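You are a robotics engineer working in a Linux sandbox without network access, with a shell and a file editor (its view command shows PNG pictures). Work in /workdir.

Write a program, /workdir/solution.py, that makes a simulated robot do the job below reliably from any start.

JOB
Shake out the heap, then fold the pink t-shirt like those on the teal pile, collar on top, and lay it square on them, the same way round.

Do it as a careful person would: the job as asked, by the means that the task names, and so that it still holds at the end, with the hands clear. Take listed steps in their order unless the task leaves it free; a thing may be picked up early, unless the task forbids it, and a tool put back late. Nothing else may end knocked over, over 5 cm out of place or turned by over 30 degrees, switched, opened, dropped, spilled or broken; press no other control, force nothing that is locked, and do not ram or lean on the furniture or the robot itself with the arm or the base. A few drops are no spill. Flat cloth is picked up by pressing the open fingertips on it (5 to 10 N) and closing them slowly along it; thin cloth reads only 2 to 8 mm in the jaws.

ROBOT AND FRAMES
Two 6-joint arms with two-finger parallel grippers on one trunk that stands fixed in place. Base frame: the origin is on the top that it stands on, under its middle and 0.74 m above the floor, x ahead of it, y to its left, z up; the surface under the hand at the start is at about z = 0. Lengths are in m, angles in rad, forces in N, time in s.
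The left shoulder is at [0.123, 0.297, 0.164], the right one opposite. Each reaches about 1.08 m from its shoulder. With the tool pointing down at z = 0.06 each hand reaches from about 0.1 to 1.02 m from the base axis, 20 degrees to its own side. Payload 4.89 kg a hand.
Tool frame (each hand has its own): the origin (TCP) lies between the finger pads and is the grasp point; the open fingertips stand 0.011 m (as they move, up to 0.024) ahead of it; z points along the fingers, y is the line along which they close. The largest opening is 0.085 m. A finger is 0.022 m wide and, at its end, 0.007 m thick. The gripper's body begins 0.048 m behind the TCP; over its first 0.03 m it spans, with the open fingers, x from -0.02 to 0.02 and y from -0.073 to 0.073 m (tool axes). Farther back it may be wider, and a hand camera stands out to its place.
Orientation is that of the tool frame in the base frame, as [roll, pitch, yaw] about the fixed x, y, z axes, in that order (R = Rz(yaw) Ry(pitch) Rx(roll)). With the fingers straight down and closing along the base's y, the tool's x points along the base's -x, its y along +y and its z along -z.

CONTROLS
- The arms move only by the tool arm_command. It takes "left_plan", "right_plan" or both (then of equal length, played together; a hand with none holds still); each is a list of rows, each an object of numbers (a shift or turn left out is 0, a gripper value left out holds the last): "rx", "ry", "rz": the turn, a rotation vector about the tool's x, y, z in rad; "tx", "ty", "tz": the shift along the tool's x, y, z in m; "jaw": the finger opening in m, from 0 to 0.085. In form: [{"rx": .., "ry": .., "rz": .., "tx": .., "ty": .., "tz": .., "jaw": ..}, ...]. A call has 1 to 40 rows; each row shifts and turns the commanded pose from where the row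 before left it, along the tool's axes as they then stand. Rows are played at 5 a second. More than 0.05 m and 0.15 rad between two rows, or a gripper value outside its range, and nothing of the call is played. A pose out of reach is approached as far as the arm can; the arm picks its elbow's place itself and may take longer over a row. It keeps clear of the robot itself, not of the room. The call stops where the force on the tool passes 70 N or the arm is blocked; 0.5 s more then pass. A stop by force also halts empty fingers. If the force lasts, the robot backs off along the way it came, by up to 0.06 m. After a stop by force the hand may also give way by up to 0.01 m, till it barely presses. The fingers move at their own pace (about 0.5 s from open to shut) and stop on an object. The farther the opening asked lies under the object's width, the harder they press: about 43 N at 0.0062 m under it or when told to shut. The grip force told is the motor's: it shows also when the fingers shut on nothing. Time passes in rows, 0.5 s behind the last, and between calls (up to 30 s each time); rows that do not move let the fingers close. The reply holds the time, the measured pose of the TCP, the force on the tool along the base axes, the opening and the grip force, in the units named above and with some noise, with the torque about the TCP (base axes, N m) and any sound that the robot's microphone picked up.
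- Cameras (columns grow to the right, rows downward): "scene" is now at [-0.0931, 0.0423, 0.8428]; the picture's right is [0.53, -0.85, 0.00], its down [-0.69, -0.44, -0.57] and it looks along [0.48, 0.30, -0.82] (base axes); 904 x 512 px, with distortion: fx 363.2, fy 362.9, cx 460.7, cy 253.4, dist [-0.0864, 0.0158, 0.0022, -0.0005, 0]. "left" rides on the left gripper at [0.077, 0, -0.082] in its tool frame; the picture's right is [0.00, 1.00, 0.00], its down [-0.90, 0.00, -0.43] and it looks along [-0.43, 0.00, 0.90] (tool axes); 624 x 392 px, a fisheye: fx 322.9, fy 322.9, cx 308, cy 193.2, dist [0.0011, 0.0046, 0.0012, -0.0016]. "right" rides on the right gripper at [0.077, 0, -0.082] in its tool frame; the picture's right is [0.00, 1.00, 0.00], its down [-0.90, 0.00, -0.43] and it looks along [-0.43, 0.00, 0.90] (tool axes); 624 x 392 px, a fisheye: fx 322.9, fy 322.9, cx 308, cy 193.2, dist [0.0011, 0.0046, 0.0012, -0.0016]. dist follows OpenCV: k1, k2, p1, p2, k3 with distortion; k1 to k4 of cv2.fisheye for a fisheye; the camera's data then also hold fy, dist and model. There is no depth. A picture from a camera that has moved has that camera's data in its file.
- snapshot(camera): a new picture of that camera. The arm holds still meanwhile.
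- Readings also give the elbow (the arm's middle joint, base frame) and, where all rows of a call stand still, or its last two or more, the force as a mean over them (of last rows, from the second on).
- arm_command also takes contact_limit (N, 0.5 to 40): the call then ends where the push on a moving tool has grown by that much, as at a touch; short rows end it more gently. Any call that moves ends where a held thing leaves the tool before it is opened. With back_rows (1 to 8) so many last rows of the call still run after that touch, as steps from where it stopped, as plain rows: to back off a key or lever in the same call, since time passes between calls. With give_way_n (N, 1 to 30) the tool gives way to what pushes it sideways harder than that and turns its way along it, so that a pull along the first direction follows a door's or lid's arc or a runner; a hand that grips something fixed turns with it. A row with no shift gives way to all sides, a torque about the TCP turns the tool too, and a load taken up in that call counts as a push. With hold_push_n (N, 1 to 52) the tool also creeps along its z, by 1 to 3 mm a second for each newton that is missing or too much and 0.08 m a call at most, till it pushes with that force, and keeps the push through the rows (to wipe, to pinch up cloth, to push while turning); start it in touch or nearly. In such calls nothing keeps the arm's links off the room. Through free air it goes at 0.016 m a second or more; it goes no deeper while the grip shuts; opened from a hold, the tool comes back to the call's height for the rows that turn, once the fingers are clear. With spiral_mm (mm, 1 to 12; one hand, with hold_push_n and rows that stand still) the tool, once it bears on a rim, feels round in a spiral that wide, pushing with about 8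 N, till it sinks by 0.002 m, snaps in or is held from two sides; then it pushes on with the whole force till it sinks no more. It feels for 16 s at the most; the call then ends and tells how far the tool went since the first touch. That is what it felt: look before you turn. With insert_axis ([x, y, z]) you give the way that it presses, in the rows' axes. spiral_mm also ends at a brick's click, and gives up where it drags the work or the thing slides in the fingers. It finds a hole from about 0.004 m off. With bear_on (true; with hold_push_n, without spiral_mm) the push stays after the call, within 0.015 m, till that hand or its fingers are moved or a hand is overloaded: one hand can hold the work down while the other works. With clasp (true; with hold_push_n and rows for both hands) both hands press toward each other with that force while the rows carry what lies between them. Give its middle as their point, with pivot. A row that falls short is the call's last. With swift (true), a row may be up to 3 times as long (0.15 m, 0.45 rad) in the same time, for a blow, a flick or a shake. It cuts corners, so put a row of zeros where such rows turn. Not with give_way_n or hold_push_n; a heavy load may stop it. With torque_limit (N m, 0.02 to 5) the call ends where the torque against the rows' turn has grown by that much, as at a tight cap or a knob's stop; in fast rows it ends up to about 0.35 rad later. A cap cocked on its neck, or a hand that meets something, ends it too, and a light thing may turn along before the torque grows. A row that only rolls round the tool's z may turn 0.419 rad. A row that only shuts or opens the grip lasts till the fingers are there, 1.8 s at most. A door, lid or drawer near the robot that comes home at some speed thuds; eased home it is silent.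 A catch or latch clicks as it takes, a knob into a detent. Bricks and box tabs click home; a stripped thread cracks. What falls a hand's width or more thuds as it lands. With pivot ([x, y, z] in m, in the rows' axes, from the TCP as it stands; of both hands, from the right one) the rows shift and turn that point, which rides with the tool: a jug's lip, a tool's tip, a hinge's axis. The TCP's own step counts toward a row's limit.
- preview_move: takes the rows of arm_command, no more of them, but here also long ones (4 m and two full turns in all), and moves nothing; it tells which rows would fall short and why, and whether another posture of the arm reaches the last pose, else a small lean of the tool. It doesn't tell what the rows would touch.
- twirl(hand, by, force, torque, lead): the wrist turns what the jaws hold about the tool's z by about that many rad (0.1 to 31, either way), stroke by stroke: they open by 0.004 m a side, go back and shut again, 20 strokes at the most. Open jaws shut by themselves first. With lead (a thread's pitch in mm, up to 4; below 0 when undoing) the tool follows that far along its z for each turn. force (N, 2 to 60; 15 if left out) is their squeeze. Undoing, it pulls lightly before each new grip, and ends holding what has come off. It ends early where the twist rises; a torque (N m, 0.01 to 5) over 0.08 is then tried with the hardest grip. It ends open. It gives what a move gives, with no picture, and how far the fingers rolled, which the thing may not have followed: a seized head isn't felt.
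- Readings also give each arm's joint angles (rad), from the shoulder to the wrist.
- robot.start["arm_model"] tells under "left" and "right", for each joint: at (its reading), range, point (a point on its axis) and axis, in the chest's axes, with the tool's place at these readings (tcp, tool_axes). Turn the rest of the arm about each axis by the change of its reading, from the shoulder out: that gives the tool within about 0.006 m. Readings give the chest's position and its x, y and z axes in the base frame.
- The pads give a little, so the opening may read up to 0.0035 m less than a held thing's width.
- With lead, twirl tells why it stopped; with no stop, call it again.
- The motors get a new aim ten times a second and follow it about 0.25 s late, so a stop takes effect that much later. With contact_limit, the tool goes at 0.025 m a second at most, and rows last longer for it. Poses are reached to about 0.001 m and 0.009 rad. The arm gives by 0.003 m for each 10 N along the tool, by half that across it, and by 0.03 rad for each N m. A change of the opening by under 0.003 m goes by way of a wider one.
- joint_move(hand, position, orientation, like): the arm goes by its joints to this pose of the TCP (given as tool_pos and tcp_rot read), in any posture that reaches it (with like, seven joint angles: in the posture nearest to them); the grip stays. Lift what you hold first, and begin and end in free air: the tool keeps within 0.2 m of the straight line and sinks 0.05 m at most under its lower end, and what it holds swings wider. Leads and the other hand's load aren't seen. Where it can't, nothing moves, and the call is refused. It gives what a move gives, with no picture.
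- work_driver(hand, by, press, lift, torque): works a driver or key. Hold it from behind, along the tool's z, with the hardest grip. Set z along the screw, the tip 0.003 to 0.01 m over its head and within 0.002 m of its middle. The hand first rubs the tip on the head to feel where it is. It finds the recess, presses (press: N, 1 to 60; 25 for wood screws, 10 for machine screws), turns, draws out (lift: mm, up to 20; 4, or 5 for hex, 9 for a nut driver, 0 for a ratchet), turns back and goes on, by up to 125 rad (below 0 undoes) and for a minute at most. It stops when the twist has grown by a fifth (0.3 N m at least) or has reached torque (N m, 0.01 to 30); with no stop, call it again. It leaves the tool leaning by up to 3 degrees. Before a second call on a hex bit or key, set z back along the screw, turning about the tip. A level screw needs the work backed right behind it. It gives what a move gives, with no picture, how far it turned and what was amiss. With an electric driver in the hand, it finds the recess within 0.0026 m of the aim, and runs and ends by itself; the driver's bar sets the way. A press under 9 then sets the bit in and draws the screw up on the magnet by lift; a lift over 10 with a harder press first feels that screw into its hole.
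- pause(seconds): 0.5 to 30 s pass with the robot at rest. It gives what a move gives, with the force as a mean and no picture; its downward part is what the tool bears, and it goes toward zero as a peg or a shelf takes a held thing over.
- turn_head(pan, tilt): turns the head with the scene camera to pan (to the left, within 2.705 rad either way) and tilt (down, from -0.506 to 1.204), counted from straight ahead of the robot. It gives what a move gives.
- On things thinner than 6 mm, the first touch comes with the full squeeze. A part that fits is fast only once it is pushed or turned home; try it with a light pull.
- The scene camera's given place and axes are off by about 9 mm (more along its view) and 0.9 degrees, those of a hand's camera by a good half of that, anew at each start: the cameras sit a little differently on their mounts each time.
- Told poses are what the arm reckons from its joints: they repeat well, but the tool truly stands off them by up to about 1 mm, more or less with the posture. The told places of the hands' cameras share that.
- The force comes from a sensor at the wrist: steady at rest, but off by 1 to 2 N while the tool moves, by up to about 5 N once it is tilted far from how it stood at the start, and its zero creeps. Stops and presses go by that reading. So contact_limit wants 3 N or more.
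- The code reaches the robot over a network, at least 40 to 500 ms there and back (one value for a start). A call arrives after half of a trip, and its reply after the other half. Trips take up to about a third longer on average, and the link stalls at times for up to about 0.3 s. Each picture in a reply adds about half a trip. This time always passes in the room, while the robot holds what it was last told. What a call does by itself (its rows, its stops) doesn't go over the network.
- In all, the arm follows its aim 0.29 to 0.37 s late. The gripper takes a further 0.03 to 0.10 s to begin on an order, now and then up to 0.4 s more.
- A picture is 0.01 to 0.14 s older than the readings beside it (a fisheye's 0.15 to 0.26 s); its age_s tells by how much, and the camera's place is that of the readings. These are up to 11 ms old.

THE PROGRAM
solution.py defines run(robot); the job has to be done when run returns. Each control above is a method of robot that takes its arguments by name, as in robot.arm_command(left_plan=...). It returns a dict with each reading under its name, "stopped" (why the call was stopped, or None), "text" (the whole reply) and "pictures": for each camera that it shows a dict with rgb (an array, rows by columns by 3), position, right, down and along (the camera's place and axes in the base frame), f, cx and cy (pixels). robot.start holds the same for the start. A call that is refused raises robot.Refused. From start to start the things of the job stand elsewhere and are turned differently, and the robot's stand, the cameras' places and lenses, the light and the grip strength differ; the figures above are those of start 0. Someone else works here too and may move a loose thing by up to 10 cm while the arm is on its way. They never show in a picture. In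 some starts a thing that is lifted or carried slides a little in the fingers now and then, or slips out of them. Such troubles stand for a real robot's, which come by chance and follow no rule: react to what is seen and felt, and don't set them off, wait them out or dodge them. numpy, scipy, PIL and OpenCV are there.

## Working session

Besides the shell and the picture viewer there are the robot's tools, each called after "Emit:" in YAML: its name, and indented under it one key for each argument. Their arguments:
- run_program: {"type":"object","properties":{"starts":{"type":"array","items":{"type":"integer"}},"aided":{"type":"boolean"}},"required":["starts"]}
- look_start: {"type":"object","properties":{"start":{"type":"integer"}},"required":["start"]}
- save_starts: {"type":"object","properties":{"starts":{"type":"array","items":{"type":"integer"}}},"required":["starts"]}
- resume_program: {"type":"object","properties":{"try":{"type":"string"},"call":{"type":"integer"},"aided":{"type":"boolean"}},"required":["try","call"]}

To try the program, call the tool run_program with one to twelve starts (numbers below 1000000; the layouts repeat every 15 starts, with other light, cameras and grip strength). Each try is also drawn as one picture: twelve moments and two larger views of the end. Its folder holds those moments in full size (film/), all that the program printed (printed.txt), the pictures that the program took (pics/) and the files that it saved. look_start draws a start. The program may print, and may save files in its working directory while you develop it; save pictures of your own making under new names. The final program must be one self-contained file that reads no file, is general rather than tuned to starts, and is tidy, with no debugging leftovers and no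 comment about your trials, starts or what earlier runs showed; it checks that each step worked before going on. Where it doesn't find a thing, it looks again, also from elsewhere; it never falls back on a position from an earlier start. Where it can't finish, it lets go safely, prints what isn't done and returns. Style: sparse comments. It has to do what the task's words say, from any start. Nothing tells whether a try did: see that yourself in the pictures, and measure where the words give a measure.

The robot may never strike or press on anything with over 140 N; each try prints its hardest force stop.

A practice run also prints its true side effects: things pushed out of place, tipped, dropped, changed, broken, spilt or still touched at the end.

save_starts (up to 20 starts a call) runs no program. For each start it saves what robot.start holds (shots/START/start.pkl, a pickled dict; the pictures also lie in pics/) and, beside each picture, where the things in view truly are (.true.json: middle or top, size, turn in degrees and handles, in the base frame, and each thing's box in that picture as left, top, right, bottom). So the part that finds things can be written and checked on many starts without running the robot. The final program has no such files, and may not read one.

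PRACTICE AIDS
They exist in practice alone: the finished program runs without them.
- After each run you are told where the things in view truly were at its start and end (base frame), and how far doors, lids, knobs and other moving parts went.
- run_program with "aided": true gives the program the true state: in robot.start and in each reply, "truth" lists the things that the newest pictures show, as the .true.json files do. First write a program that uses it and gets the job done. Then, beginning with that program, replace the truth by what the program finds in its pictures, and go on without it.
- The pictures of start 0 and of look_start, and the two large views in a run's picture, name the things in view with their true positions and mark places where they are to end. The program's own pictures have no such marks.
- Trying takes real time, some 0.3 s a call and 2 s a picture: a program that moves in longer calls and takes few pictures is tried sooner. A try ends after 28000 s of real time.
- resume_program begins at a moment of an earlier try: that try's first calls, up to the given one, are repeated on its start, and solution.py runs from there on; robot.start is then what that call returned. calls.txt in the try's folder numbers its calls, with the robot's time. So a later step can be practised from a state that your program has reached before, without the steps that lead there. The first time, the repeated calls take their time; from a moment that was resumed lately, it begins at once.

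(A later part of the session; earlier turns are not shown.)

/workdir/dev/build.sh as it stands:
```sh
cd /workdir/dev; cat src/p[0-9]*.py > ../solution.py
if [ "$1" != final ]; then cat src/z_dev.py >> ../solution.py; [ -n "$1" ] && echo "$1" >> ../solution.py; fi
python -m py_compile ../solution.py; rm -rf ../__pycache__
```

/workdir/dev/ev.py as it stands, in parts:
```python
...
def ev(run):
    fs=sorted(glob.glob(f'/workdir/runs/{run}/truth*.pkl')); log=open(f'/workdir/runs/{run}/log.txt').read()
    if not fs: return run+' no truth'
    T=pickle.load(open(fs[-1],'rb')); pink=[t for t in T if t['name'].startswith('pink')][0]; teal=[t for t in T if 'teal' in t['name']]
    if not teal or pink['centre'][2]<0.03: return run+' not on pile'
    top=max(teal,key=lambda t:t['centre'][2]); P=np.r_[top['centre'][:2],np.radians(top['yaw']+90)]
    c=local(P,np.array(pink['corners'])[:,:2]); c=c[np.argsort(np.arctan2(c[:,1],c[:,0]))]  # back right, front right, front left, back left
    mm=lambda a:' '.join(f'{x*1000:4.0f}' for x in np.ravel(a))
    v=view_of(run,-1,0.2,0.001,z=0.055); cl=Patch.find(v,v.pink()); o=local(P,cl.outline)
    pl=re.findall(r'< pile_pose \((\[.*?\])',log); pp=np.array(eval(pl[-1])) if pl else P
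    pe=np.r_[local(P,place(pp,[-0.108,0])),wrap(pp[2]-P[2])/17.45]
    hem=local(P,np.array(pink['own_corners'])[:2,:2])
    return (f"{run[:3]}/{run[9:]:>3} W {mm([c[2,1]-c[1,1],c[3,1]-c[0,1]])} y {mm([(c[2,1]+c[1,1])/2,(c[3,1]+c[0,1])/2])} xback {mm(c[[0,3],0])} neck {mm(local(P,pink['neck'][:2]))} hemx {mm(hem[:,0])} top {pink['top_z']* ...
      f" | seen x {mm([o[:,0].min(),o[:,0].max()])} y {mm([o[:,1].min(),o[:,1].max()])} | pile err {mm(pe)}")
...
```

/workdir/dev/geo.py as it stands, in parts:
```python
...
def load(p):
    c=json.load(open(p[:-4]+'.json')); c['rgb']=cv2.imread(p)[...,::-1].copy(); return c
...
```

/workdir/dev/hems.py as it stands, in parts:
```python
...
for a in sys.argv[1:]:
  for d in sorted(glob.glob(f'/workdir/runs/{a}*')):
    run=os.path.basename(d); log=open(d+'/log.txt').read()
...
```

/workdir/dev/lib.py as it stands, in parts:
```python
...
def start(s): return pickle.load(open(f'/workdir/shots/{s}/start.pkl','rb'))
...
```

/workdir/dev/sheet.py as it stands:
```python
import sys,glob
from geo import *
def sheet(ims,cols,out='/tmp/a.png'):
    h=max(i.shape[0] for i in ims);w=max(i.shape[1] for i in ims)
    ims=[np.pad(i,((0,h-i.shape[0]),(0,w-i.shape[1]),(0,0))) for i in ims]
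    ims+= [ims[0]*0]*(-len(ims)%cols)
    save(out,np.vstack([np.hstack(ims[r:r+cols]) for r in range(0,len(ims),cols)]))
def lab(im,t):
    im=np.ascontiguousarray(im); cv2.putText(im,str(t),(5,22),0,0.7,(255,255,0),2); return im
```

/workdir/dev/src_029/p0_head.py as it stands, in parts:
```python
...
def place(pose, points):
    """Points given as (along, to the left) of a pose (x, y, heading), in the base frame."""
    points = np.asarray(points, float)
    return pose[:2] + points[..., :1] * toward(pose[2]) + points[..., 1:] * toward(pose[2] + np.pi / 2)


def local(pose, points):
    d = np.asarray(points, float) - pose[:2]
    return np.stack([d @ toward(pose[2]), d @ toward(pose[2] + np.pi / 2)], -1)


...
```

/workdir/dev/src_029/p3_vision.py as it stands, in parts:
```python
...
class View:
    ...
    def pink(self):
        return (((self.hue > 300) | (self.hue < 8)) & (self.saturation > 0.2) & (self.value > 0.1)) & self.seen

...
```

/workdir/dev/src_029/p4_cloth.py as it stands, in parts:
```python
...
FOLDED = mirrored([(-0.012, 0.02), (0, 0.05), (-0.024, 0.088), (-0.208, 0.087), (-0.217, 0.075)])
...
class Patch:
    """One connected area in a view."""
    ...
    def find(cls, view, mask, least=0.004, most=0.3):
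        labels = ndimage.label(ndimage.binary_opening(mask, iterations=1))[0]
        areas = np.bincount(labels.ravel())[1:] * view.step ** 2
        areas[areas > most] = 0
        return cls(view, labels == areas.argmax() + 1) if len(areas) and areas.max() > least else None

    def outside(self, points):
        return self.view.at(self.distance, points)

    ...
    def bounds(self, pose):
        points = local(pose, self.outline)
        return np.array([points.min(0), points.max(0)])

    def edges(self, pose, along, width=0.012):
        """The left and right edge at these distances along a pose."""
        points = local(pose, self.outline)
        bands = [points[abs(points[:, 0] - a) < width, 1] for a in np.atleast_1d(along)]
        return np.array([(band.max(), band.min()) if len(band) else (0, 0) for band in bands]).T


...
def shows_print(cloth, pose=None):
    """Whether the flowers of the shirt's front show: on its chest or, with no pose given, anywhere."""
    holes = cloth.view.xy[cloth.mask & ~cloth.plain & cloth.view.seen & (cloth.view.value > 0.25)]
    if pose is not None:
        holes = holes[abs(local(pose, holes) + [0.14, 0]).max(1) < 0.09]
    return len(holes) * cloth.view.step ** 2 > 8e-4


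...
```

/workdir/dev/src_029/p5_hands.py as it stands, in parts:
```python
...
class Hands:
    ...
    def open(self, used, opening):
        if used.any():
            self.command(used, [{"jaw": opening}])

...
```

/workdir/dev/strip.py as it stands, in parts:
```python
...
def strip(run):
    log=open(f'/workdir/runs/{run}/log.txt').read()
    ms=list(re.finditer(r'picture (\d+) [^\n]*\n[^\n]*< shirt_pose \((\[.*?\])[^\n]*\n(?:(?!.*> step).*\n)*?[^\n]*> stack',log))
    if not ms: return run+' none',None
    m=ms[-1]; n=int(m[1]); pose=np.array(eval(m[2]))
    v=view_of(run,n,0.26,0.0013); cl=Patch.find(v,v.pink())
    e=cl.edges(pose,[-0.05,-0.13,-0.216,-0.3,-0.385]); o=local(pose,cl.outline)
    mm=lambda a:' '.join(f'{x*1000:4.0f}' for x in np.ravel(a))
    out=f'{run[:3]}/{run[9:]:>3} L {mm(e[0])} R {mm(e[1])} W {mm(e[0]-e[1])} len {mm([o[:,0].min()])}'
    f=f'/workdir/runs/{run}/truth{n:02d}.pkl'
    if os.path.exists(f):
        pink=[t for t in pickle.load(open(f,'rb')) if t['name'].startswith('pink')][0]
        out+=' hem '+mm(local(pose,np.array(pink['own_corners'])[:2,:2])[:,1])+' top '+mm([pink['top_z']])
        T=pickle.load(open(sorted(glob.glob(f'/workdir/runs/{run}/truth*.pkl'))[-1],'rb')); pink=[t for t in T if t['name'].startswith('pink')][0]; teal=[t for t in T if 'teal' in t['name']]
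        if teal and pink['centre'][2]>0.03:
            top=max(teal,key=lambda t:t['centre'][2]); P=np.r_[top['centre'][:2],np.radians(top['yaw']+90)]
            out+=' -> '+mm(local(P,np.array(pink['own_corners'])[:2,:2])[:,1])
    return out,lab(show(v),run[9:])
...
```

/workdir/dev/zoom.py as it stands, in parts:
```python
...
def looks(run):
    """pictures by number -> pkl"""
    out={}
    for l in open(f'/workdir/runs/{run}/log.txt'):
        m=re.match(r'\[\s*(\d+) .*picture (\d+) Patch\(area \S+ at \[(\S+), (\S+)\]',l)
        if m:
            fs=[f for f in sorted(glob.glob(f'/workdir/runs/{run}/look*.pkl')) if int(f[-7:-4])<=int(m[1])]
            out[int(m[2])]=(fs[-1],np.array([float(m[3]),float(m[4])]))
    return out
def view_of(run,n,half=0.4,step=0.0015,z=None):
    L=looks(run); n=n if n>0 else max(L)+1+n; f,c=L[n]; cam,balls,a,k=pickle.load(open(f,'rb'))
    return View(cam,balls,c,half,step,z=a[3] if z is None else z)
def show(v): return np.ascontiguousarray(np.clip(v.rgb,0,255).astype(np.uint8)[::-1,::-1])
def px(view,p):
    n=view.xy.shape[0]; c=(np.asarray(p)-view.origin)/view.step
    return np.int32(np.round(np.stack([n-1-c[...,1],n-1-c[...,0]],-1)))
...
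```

View /tmp/a.png

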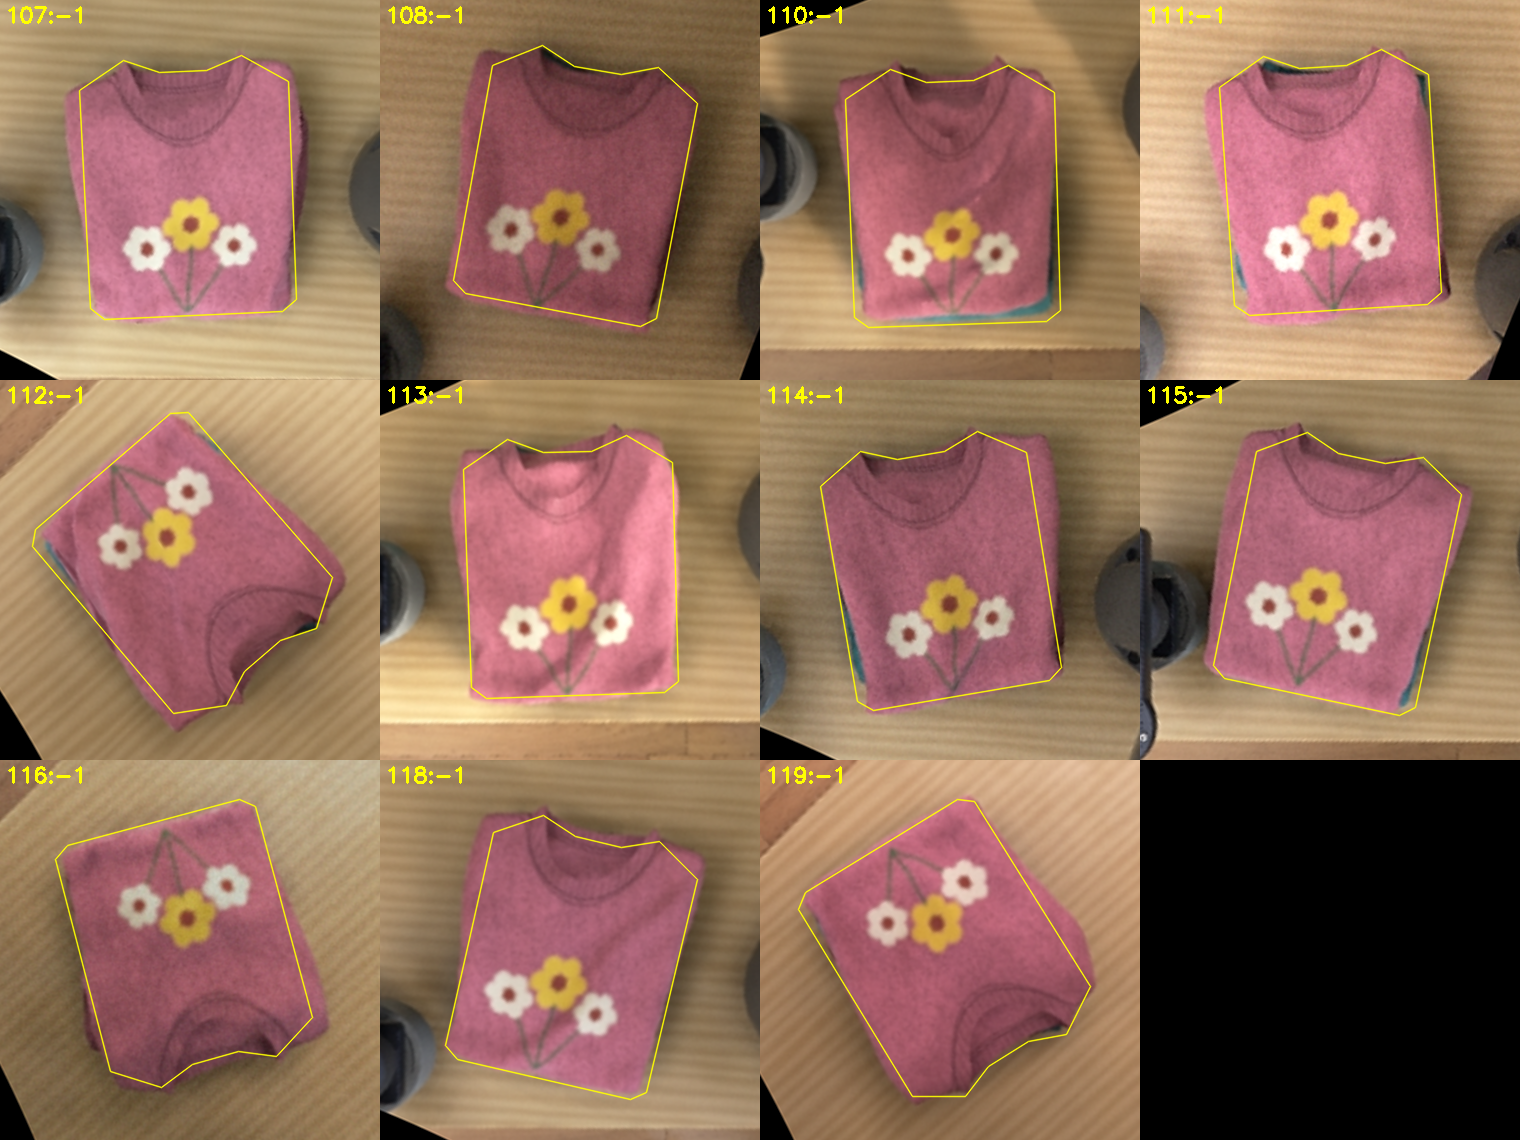

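```bash
cd /workdir/dev; cat > us.py <<'E'
from zoom import *
import os
ims=[]
mm=lambda a:' '.join(f'{x*1000:4.0f}' for x in np.ravel(a))
for a in sys.argv[1:]:
  for d in sorted(glob.glob(f'/workdir/runs/{a}*')):
    run=os.path.basename(d); log=open(d+'/log.txt').read()
    for m in re.finditer(r'picture (\d+) [^\n]*\n(?:[^\n]*shows_print[^\n]*\n)?[^\n]*< untidiness (\S+)',log):
        n=int(m[1]); pile=np.array(eval(re.findall(r'< pile_pose \((\[.*?\])',log[:m.start()])[-1]))
        v=view_of(run,n,0.2,0.001,z=0.06); cloth=Patch.find(v,v.pink()); bounds=cloth.bounds(pile)
        sides = np.abs(cloth.edges(pile, np.linspace(bounds[0, 0] + 0.02, bounds[1, 0] - 0.04, 12), 0.008))
        corners = [(along, across) for along in (bounds[0, 0], bounds[1, 0] - 0.02) for across in bounds[:, 1]]
        out=f'{run[:3]}/{run[9:]:>3}:{n:2} U{m[2][:4]} x {mm(bounds[:,0]+0.1085)} y {mm(bounds[:,1])} size {mm(np.diff(bounds,axis=0))} jut {mm(sides.max(1)-np.median(sides,1))} corn {mm(cloth.outside(place(pile,corners)))}'
        f=f'{d}/truth{n:02d}.pkl'
        if os.path.exists(f):
            T=pickle.load(open(f,'rb')); pink=[t for t in T if t['name'].startswith('pink')][0]; teal=[t for t in T if 'teal' in t['name']]
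            top=max(teal,key=lambda t:t['centre'][2]); P=np.r_[top['centre'][:2],np.radians(top['yaw']+90)]
            c=local(P,np.array(pink['corners'])[:,:2]); c=c[np.argsort(np.arctan2(c[:,1],c[:,0]))]
            out+=f" | W {mm([c[2,1]-c[1,1],c[3,1]-c[0,1]])} y {mm([(c[2,1]+c[1,1])/2,(c[3,1]+c[0,1])/2])} xb {mm(c[[0,3],0])} neck {mm(local(P,pink['neck'][:2]))}"
        print(out)
        if float(m[2])>float(os.environ.get('LO',0)):
            v=view_of(run,n,0.16,0.32/380); im=show(v); cv2.polylines(im,[px(v,place(pile,FOLDED))],True,(255,255,0),1,cv2.LINE_AA); ims.append(lab(im,f'{run[9:]}:{n} U{m[2][:4]}'))
sheet(ims,4)
E
LO=0.75 python us.py 029; grep -h "camera errors" ../runs/029*/log.txt ../runs/027*/log.txt; grep -E "picture|pile_pose|chose look|calib|camera err" ../runs/029_start119/log.txt | cut -c1-200
```

```text
029/106: 9 U0.81 x -117  104 y -107   91 size  221  198 jut    1   11 corn   28   10    1    6 | W  193  170 y  -10    6 xb -106 -104 neck   97    3
029/106:18 U0.85 x -110  116 y  -99  101 size  226  200 jut    4   13 corn   27    8    9    5 | W  191  163 y   -0   12 xb -103 -101 neck  106   17
029/106:27 U0.91 x -108  113 y -101  104 size  222  205 jut    6   12 corn   33   14    6   10 | W  192  163 y   -3   13 xb -107  -99 neck  106    7
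029/107: 9 U0.67 x -113  109 y -102  100 size  222  203 jut    6    5 corn   24   21    9    7 | W  194  171 y    7   -1 xb  -98 -105 neck  101   -2
029/108: 9 U0.45 x -116  107 y  -91  105 size  222  195 jut    7    2 corn   11   16    3    3 | W  185  171 y    7    6 xb -108 -102 neck   94    2
029/110: 9 U0.77 x -106  112 y  -96   98 size  218  194 jut   11    7 corn   20   26    2    6 | W  182  157 y   -7   -4 xb  -99 -101 neck  103   -2
029/110:22 U0.81 x -125   95 y -101   87 size  220  188 jut    9    9 corn   22   17    1    8 | W  184  155 y  -10   -6 xb -115 -121 neck   84   -2
029/110:32 U0.73 x -102  113 y  -88   97 size  215  186 jut   10    6 corn   21   20    6    3 | W  176  156 y    8    2 xb  -85  -94 neck  108    1
029/111: 9 U0.72 x -119  110 y  -94  102 size  229  196 jut   11    4 corn   14   26   16    8 | W  166  171 y   19   -7 xb  -98 -110 neck   95    5
029/112: 9 U0.95 x -117  107 y -113   94 size  224  206 jut    5   14 corn   30   19    7    9 | W  196  158 y   -7    9 xb -116 -108 neck   94   -3
029/112:20 U1.46 x -113  111 y -112  107 size  224  220 jut   13   20 corn   43   29    9    3 | W  210  147 y   -2   20 xb -113  -99 neck   95   -0
029/112:29 U0.74 x -113  114 y  -98  101 size  226  199 jut    8    8 corn   26   25    1    5 | W  188  149 y   -0   -1 xb -106 -107 neck   99    8
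029/113: 9 U0.44 x -114  116 y  -92   99 size  230  191 jut    6    3 corn   15   14   11   10 | W  158  165 y    6    2 xb  -94 -106 neck  104    5
029/114: 9 U0.86 x -114  106 y  -91  114 size  220  205 jut    9    9 corn   17   18    8    2 | W  188  169 y   16    8 xb -102 -107 neck   97    7
029/114:21 U0.67 x -115  111 y -108   89 size  226  198 jut    4    9 corn   24   11    2    6 | W  193  167 y  -10   -4 xb -100 -107 neck  100    1
029/115: 9 U0.86 x -122  101 y -109   94 size  223  203 jut    3    6 corn   31   15   16    4 | W  201  168 y  -18   -2 xb -105 -112 neck   91   -4
029/115:22 U0.87 x -108  113 y -109   98 size  222  208 jut    5    6 corn   30   12   15   15 | W  180  177 y  -11    5 xb  -96  -89 neck  103   10
029/115:32 U0.68 x -110  114 y  -97  106 size  223  203 jut    3   10 corn   24   16    4    6 | W  193  164 y    4    8 xb  -98  -99 neck  103   11
029/116: 9 U0.69 x -108  114 y -100  102 size  223  201 jut    6   10 corn   20   19   14    3 | W  187  164 y    9    2 xb -102 -101 neck  109    5
029/118: 9 U0.49 x -109  116 y  -93  103 size  225  196 jut    7    5 corn   15   18    1    5 | W  185  167 y    5    4 xb -104 -102 neck  106    2
029/119: 9 U0.64 x -113  105 y  -96  107 size  217  203 jut    8    7 corn   19   22    4   13 | W  180  166 y    5   -4 xb -108 -118 neck   88    8
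[ 56  111.5]     camera errors [[4.575, -2.164], [4.006, 4.025]]
[ 56  108.3]     camera errors [[-6.389, 3.785], [2.208, 4.313]]
[ 59  113.5]     camera errors [[7.127, 4.373], [-3.227, -0.238]]
[ 56   98.2]     camera errors [[4.85, -3.988], [-0.263, -1.357]]
[ 56   97.4]     camera errors [[3.863, -6.786], [1.416, 6.874]]
[ 60   95.6]     camera errors [[0.004, -0.01], [5.407, -6.03]]
[ 56   95.5]     camera errors [[3.656, -6.153], [6.581, -2.645]]
[ 56  117.8]     camera errors [[4.627, -5.387], [1.021, -1.367]]
[ 56  129.7]     camera errors [[7.727, -1.855], [-2.659, 2.178]]
[ 56  100.5]     camera errors [[2.1, -6.319], [0.389, -3.329]]
[ 56  108.0]     camera errors [[2.008, -0.328], [0.212, -8.636]]
[ 56   96.8]     camera errors [[1.709, -3.291], [2.818, 3.056]]
[ 61  103.5]     camera errors [[-2.368, 2.038], [2.414, -1.789]]
[ 56   94.6]     camera errors [[-0.2, 2.253], [0.076, -4.867]]
[ 56   95.1]     camera errors [[0.672, 1.258], [7.27, -0.893]]
[ 63  111.3]     camera errors [[-7.057, -3.046], [-0.845, -2.669]]
[ 56   96.3]     camera errors [[-4.604, -5.713], [-4.508, -7.793]]
[ 56   97.5]     camera errors [[1.291, -4.235], [4.936, 3.069]]
[ 56   95.5]     camera errors [[7.653, 2.168], [0.556, 0.254]]
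[ 56   98.2]     camera errors [[9.565, 0.952], [3.735, -2.545]]
[ 60   96.9]     camera errors [[-2.439, 2.328], [-1.504, -7.436]]
[ 56   99.0]     camera errors [[0.338, -10.701], [4.336, -1.736]]
[ 56   98.7]     camera errors [[0.386, -2.832], [-4.029, -2.046]]
[ 11   11.6]   chose look from above (0, Route(1 cost 0.022 strain 0.0000)) failed 0 cpu 0.1
[ 14   16.8]   picture 1 Patch(area 0.0345 at [0.269, 0.056] cut 0.000)
[ 14   16.8]   < pile_pose ([0.174, -0.003, 3.694], 0.0020) cpu 0.1
[ 16   19.4]   chose look from above (1, Route(1 cost 0.016 strain 0.0000)) failed 0 cpu 0.0
[ 19   25.3]   picture 2 Patch(area 0.0301 at [0.512, -0.522] cut 0.000)
[ 37   66.7]   chose look from above (1, Route(1 cost 0.052 strain 0.0000)) failed 0 cpu 0.2
[ 40   72.3]   picture 3 Patch(area 0.0986 at [0.39, -0.334] cut 0.000)
[ 40   72.3]   > calibrate
[ 41   72.3]     chose look from above (0, Route(1 cost 0.043 strain 0.0000)) failed 0 cpu 0.1
[ 45   77.9]     chose look from above (0, Route(1 cost 0.198 strain 0.0009)) failed 0 cpu 0.1
[ 49   85.8]     chose look from above (1, Route(1 cost 0.039 strain 0.0004)) failed 0 cpu 0.1
[ 53   90.6]     chose look from above (1, Route(1 cost 0.057 strain 0.0001)) failed 0 cpu 0.1
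[ 56   96.8]     camera errors [[1.709, -3.291], [2.818, 3.056]]
[ 57   96.8]   chose look from above (1, Route(1 cost 0.021 strain 0.0000)) failed 0 cpu 0.1
[ 60  102.2]   picture 4 Patch(area 0.0983 at [0.394, -0.335] cut 0.000)
[ 78  137.2]   chose look from above (1, Route(1 cost 0.041 strain 0.0000)) failed 0 cpu 0.1
[ 81  142.5]   picture 5 Patch(area 0.1375 at [0.535, -0.318] cut 0.000)
[ 92  161.8]   chose look from above (1, Route(1 cost 0.039 strain 0.0002)) failed 0 cpu 0.1
[ 95  167.2]   picture 6 Patch(area 0.1021 at [0.536, -0.287] cut 0.000)
[106  186.9]   chose look from above (1, Route(1 cost 0.034 strain 0.0000)) failed 0 cpu 0.1
[109  192.1]   picture 7 Patch(area 0.0741 at [0.535, -0.321] cut 0.000)
[110  192.1]   chose look from above (0, Route(1 cost 0.024 strain 0.0000)) failed 0 cpu 0.4
[113  197.8]   picture 8 Patch(area 0.0344 at [0.271, 0.059] cut 0.000)
[113  197.8]   < pile_pose ([0.175, 0.0, 3.692], 0.0021) cpu 0.1
[125  228.9]   chose look from above (0, Route(1 cost 0.039 strain 0.0000)) failed 0 cpu 0.1
[128  233.8]   picture 9 Patch(area 0.0381 at [0.273, 0.056] cut 0.000)
```

View /tmp/a.png

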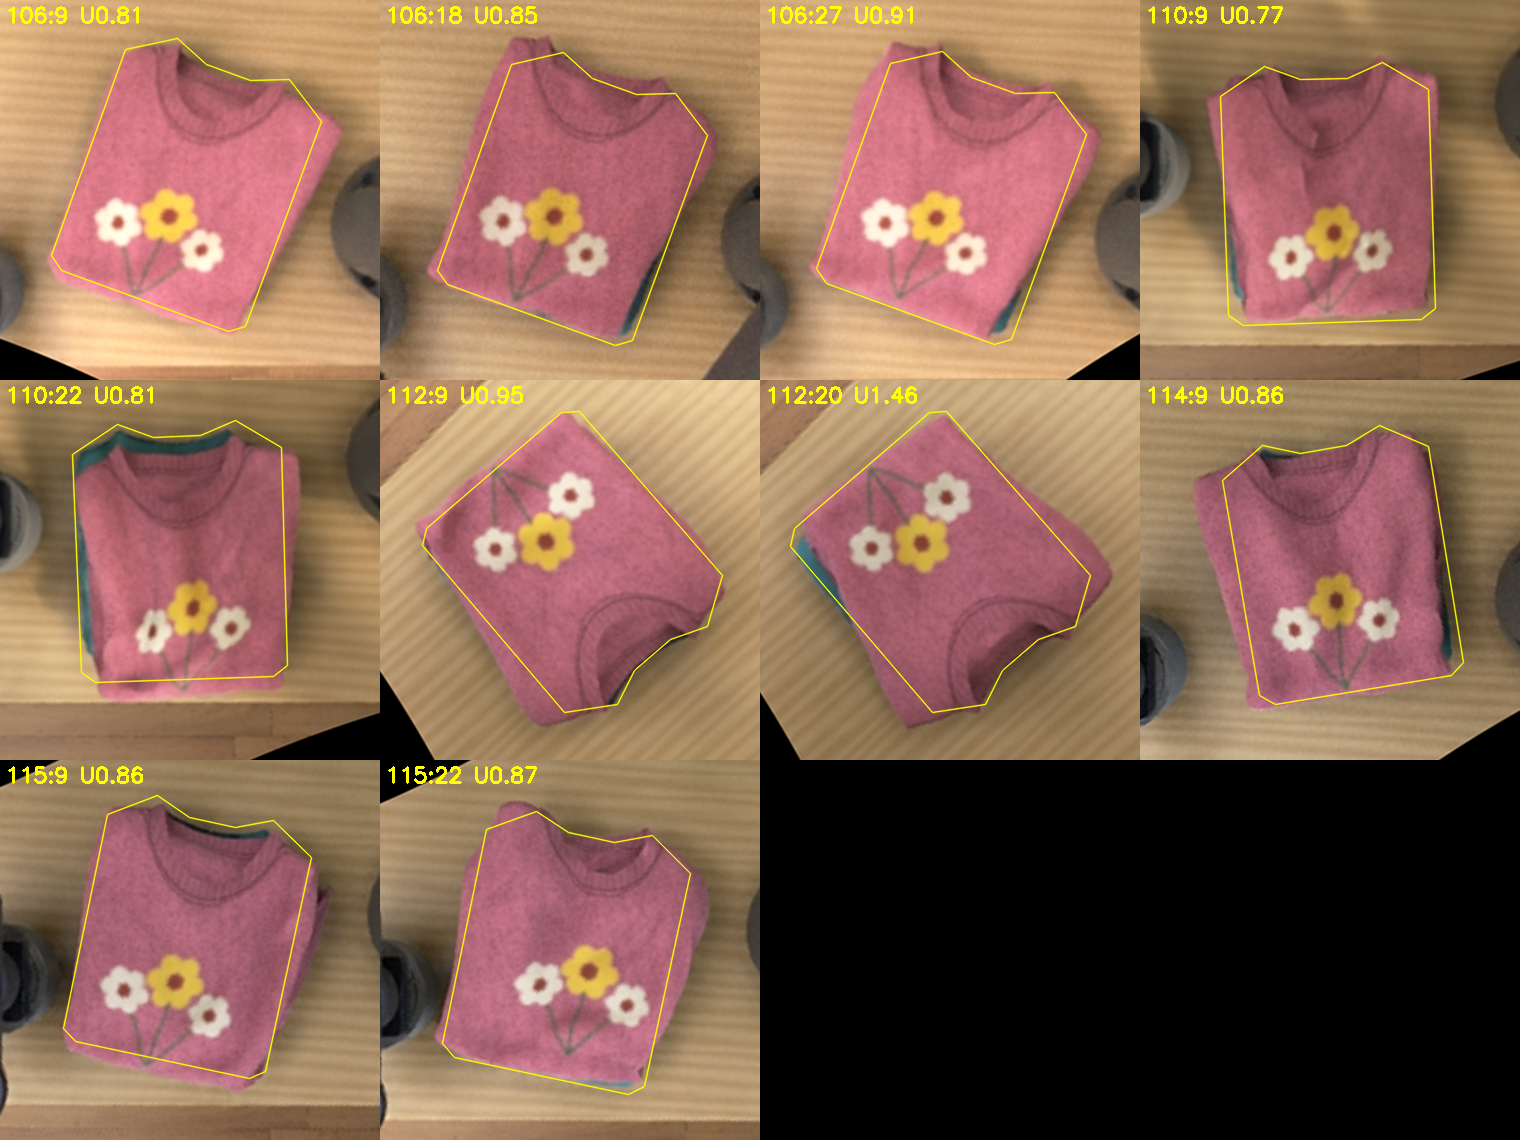

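```bash
cd /workdir/dev; python zoom.py 300 5 029_start106:10,11,12,13,14,19,20,21,22,23 029_start114:10,11,12,13,14,15,16,17; python strip.py 029 | cut -c1-200; python zoom.py 300 5 029_start106:10,11,12,13,14,19,20,21,22,23 029_start114:10,11,12,13,14,15,16,17
```

```text
029_start106 none
029_start107 none
029_start108 none
029_start110 none
029_start111 none
029_start112 none
029_start113 none
029_start114 none
029_start115 none
029_start116 none
029_start118 none
029_start119 noneTraceback (most recent call last):
  File "/workdir/dev/strip.py", line 27, in <module>
    sheet(ims,4 if len(ims)<9 else 5)
    ~~~~~^^^^^^^^^^^^^^^^^^^^^^^^^^^^
  File "/workdir/dev/sheet.py", line 4, in sheet
    h=max(i.shape[0] for i in ims);w=max(i.shape[1] for i in ims)
ValueError: max() iterable argument is empty
```

View /tmp/a.png

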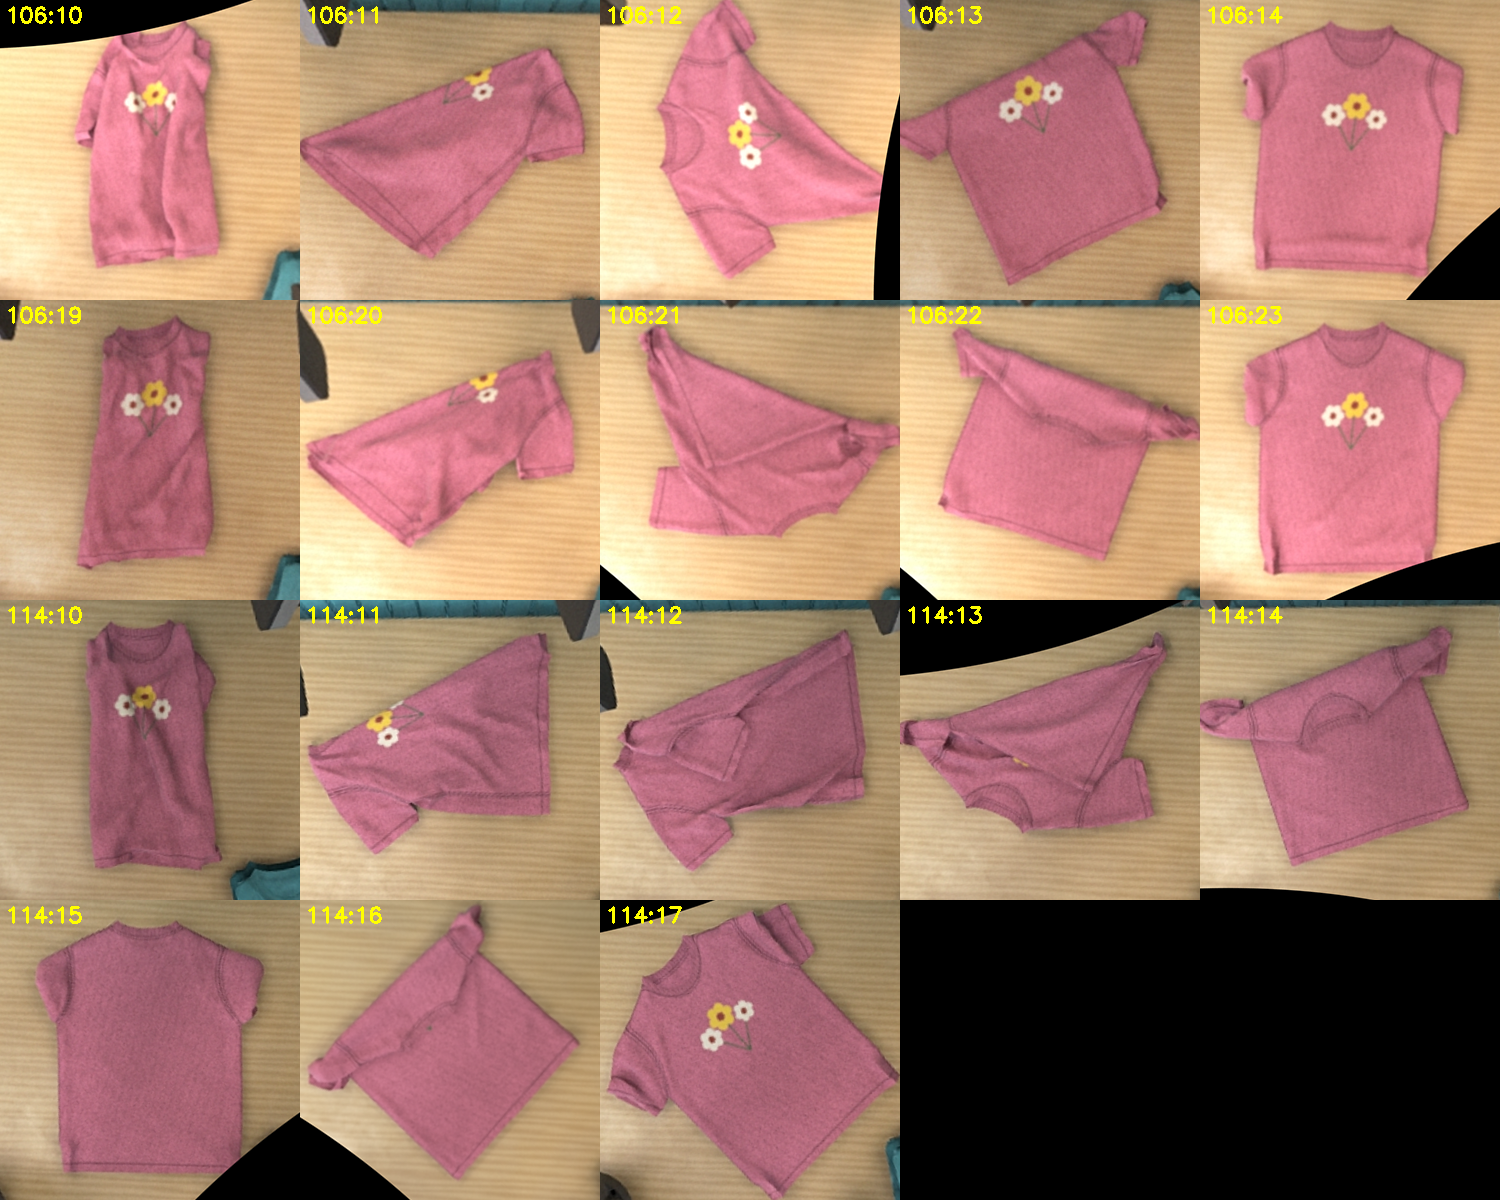

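```bash
cd /workdir/dev; python - <<'E'
import cv2,glob,numpy as np
ims=[]
for n in (108,113,116,118,119,107):
    im=cv2.imread(f'/workdir/runs/029_start{n}/film.png'); h,w=im.shape[:2]
    f=sorted(glob.glob(f'/workdir/runs/029_start{n}/film/*'))[-1]; im=cv2.imread(f)
    hsv=cv2.cvtColor(im,cv2.COLOR_BGR2HSV); m=((hsv[...,0]>160)&(hsv[...,1]>70)).astype(np.uint8)
    k,lab,st,c=cv2.connectedComponentsWithStats(m); i=1+st[1:,4].argmax() if k>1 else 0; x,y=c[i].astype(int)
    p=cv2.copyMakeBorder(im,80,80,80,80,0)[y+20:y+140,x+20:x+140]
    ims.append(cv2.resize(p,None,fx=4,fy=4,interpolation=cv2.INTER_CUBIC))
cv2.imwrite('/tmp/a.png',np.vstack([np.hstack(ims[:3]),np.hstack(ims[3:])]))
E
```

```text
(no output)
```

View /tmp/a.png

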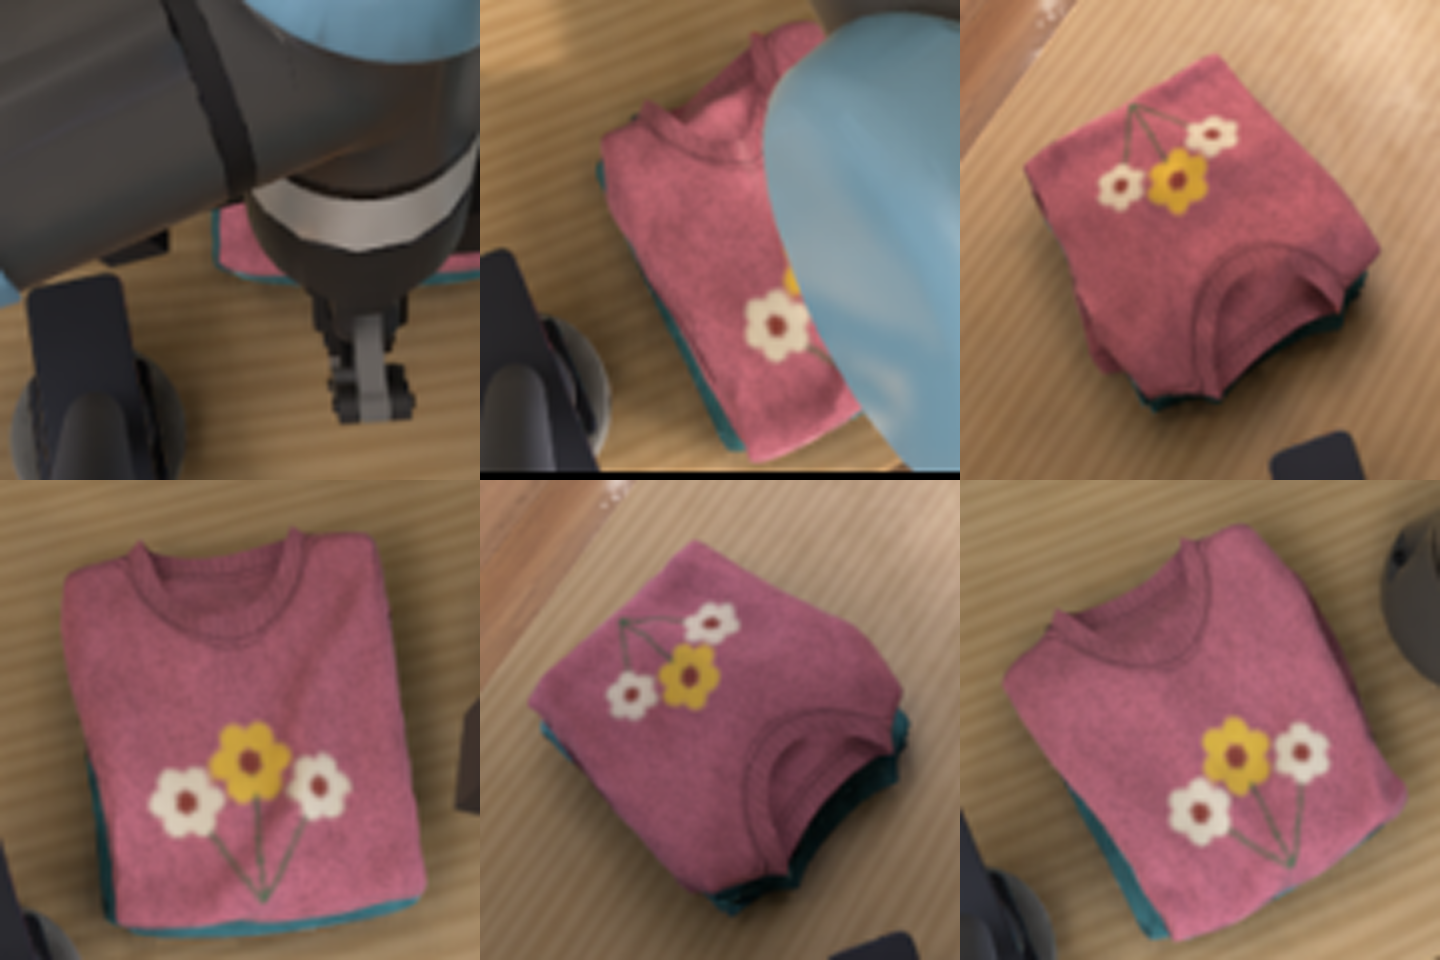

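```bash
cd /workdir/dev; tail -1 ../runs/029_start113/calls.txt; sh build.sh "
def run(robot):
    job, k = _restore(robot, [('029_start113', 132)])
    def report():
        cloth = job.find('shirt', job.shirt_at, View.pink, 0.16, 0.5, PILE_TOP + 0.02)
        untidiness(cloth, job.pile, job.teal_in(cloth.view))
        print([(t['top_z'], t['centre']) for t in _S['truth'] if t['name'].startswith('pink')])
    def pat(along, force):
        def routes():
            for used in np.eye(2, dtype=bool):
                for flips in FLIPS[::3]:
                    p = place(job.pile, [(along, 0), (along, 0)])
                    aim = np.where(used[:, None], job.grip(p, 0.075, job.pile[2] + np.pi / 2, flips), job.resting()[0])
                    yield used, job.approach(aim, used, CREASE)
        used, route = job.choose(routes(), 'pat')
        job.follow(route, 'start', 'pinch', jaws=np.where(used, 0.085, 0.03))
        job.hands.command(used, [{'jaw': 0.085}] * 15, hold_push_n=force)
        print(along, job.hands.state[used, 2])
        now = job.hands.state
        job.hands.move([moved(now, z=np.where(used, 0.14, now[:, 2]))])
    try:
        report()
        for along in (-0.195, -0.15, -0.105, -0.06):
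            pat(along, 10)
        report()
    except Exception:
        print(_tb.format_exc()[-600:])
"
```

```text
132 246.7 s snapshot
```

Emit:
resume_program:
  try: "029_start113"
  call: 132
  aided: true

```text
start 113: the program ran to its end; ended at 287 s after 28 calls; force stops 0; side effects: none; picture: runs/030_start113/film.png
truly, at the start (base frame, m): pink t-shirt middle [0.309, 0.282, 0.032], its own corners (two of the hem, then the upper outer ends) [[0.223, 0.278, 0.002], [0.302, 0.287, 0.001], [0.344, 0.178, 0.001], [0.262, 0.363, 0.001]], the middle of its top edge [0.394, 0.243, 0.002], 21% lying open; stick pin leaflet middle [0.524, 0.765, 0.353], turned -90.0 degrees; charm display leaflet middle [0.524, 0.765, 0.053], turned -90.0 degrees
truly, at the end (base frame, m): pink t-shirt middle [0.013, -0.186, 0.055], its own corners (two of the hem, then the upper outer ends) [[0.096, -0.147, 0.061], [0.091, -0.226, 0.049], [0.058, -0.151, 0.063], [0.057, -0.215, 0.049]], the middle of its top edge [0.124, -0.18, 0.043], 26% lying open; folded teal t-shirt middle [0.022, -0.189, 0.031], turned -89.0 degrees; folded teal t-shirt middle [0.032, -0.185, 0.01], turned -91.0 degrees
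[(0.084, [0.015, -0.187, 0.058])]
-0.195 [0.053]
-0.15 [0.042]
-0.105 [0.041]
-0.06 [0.041]
[(0.078, [0.013, -0.186, 0.055])]
```

```bash
cd /workdir/dev; python us.py 030; cut -c1-250 ../runs/030_start113/log.txt | grep -E "cmd|chose" | head -30
```

```text
[133  246.7] chose look from above (0, Route(1 cost 0.003 strain 0.0001)) failed 0 cpu 0.1
[134  248.7] cmd 2 {} stop None gap [30.4, 30.0] F [-1.0, -1.0, 1.0] [1.0, -0.0, 0.0] at [[-0.02, -0.21, 0.38, -2.69, -0.26, 0.0], [-0.08, -0.36, 0.3, 2.35, -0.08, -0.34]]
[135  250.1] cmd 1 {} stop None gap [85.2, 30.0] F [-1.0, -0.0, 1.0] [1.0, -0.0, -0.0] at [[-0.02, -0.21, 0.38, -2.69, -0.25, 0.0], [-0.08, -0.36, 0.3, 2.35, -0.08, -0.34]]
[138  250.1] chose pat ([1.0, 0.0], Route(3 cost 0.073 strain 0.0002)) failed 0 cpu 0.3
[139  254.1] cmd 12 {} stop None gap [85.2, 30.0] F [-1.0, -1.0, 1.0] [-1.0, -0.0, 1.0] at [[-0.06, -0.19, 0.08, -3.1, -0.25, -0.0], [-0.06, -0.38, 0.29, 2.51, -0.39, 0.03]]
[140  257.9] cmd 15 {hold_push_n: 10} stop None gap [85.2, 30.0] F [-1.0, -1.0, 2.0] [-0.0, -0.0, 0.0] at [[-0.06, -0.19, 0.05, -3.1, -0.25, -0.0], [-0.06, -0.38, 0.29, 2.51, -0.39, 0.03]]
[141  259.3] cmd 3 {} stop None gap [85.2, 30.0] F [-1.0, -1.0, 1.0] [-0.0, 0.0, 1.0] at [[-0.06, -0.19, 0.14, -3.1, -0.25, -0.0], [-0.06, -0.38, 0.29, 2.51, -0.39, 0.03]]
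[143  259.3] chose pat ([1.0, 0.0], Route(3 cost 0.036 strain 0.0000)) failed 0 cpu 0.2
[144  262.2] cmd 8 {} stop None gap [85.2, 30.0] F [0.0, 1.0, -0.0] [-0.0, -1.0, 0.0] at [[-0.02, -0.19, 0.07, -3.11, 0.19, -0.0], [-0.1, -0.34, 0.3, 2.5, -0.19, 0.01]]
[145  266.0] cmd 15 {hold_push_n: 10} stop None gap [85.5, 30.0] F [2.0, 1.0, 9.0] [0.0, -1.0, 0.0] at [[-0.03, -0.19, 0.04, -3.12, 0.18, 0.01], [-0.1, -0.34, 0.3, 2.5, -0.19, 0.01]]
[146  267.4] cmd 3 {} stop None gap [85.2, 30.0] F [-0.0, 1.0, -1.0] [0.0, -0.0, -0.0] at [[-0.03, -0.19, 0.14, -3.11, 0.19, -0.0], [-0.1, -0.34, 0.3, 2.5, -0.19, 0.01]]
[148  267.4] chose pat ([1.0, 0.0], Route(3 cost 0.013 strain 0.0000)) failed 0 cpu 0.2
[149  269.7] cmd 5 {} stop None gap [85.2, 30.0] F [-0.0, -0.0, 0.0] [0.0, -0.0, 0.0] at [[0.03, -0.19, 0.07, -3.1, 0.06, -0.0], [-0.1, -0.32, 0.3, 2.51, -0.19, 0.06]]
[150  273.5] cmd 15 {hold_push_n: 10} stop None gap [85.5, 30.0] F [1.0, 0.0, 9.0] [0.0, -0.0, 0.0] at [[0.02, -0.19, 0.04, -3.1, 0.06, 0.0], [-0.1, -0.32, 0.3, 2.51, -0.19, 0.06]]
[151  274.9] cmd 3 {} stop None gap [85.2, 30.0] F [-1.0, 0.0, -1.0] [0.0, -0.0, 0.0] at [[0.02, -0.19, 0.14, -3.1, 0.06, -0.0], [-0.1, -0.32, 0.3, 2.51, -0.19, 0.06]]
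[153  274.9] chose pat ([1.0, 0.0], Route(3 cost 0.007 strain 0.0000)) failed 0 cpu 0.2
[154  277.1] cmd 5 {} stop None gap [85.2, 30.0] F [-0.0, -0.0, 0.0] [0.0, -0.0, -0.0] at [[0.07, -0.19, 0.08, -3.12, 0.02, -0.0], [-0.11, -0.31, 0.3, 2.51, -0.16, 0.05]]
[155  280.9] cmd 15 {hold_push_n: 10} stop None gap [85.5, 30.0] F [-1.0, 1.0, 9.0] [0.0, -0.0, -0.0] at [[0.07, -0.19, 0.04, -3.11, 0.02, -0.0], [-0.11, -0.31, 0.3, 2.51, -0.16, 0.05]]
[156  282.4] cmd 3 {} stop None gap [85.2, 30.0] F [0.0, 0.0, -0.0] [0.0, -0.0, -0.0] at [[0.07, -0.19, 0.14, -3.12, 0.02, -0.0], [-0.11, -0.31, 0.3, 2.51, -0.16, 0.05]]
[157  282.4] chose look from above (1, Route(1 cost 0.020 strain 0.0000)) failed 0 cpu 0.1
[158  285.1] cmd 6 {} stop None gap [30.4, 30.0] F [0.0, 0.0, -1.0] [0.0, -0.0, 0.0] at [[0.15, -0.18, 0.26, -3.06, 0.21, -0.01], [-0.03, -0.17, 0.38, 2.78, -0.25, -0.0]]
[159  286.5] cmd 1 {} stop None gap [30.4, 84.8] F [-0.0, 1.0, -1.0] [-0.0, -0.0, -0.0] at [[0.15, -0.18, 0.26, -3.06, 0.21, -0.01], [-0.02, -0.17, 0.38, 2.78, -0.25, -0.0]]Traceback (most recent call last):
  File "/workdir/dev/us.py", line 9, in <module>
    n=int(m[1]); pile=np.array(eval(re.findall(r'< pile_pose \((\[.*?\])',log[:m.start()])[-1]))
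                                    ~~~~~~~~~~~~~~~~~~~~~~~~~~~~~~~~~~~~~~~~~~~~~~~~~~~~~~^^^^
IndexError: list index out of range
```

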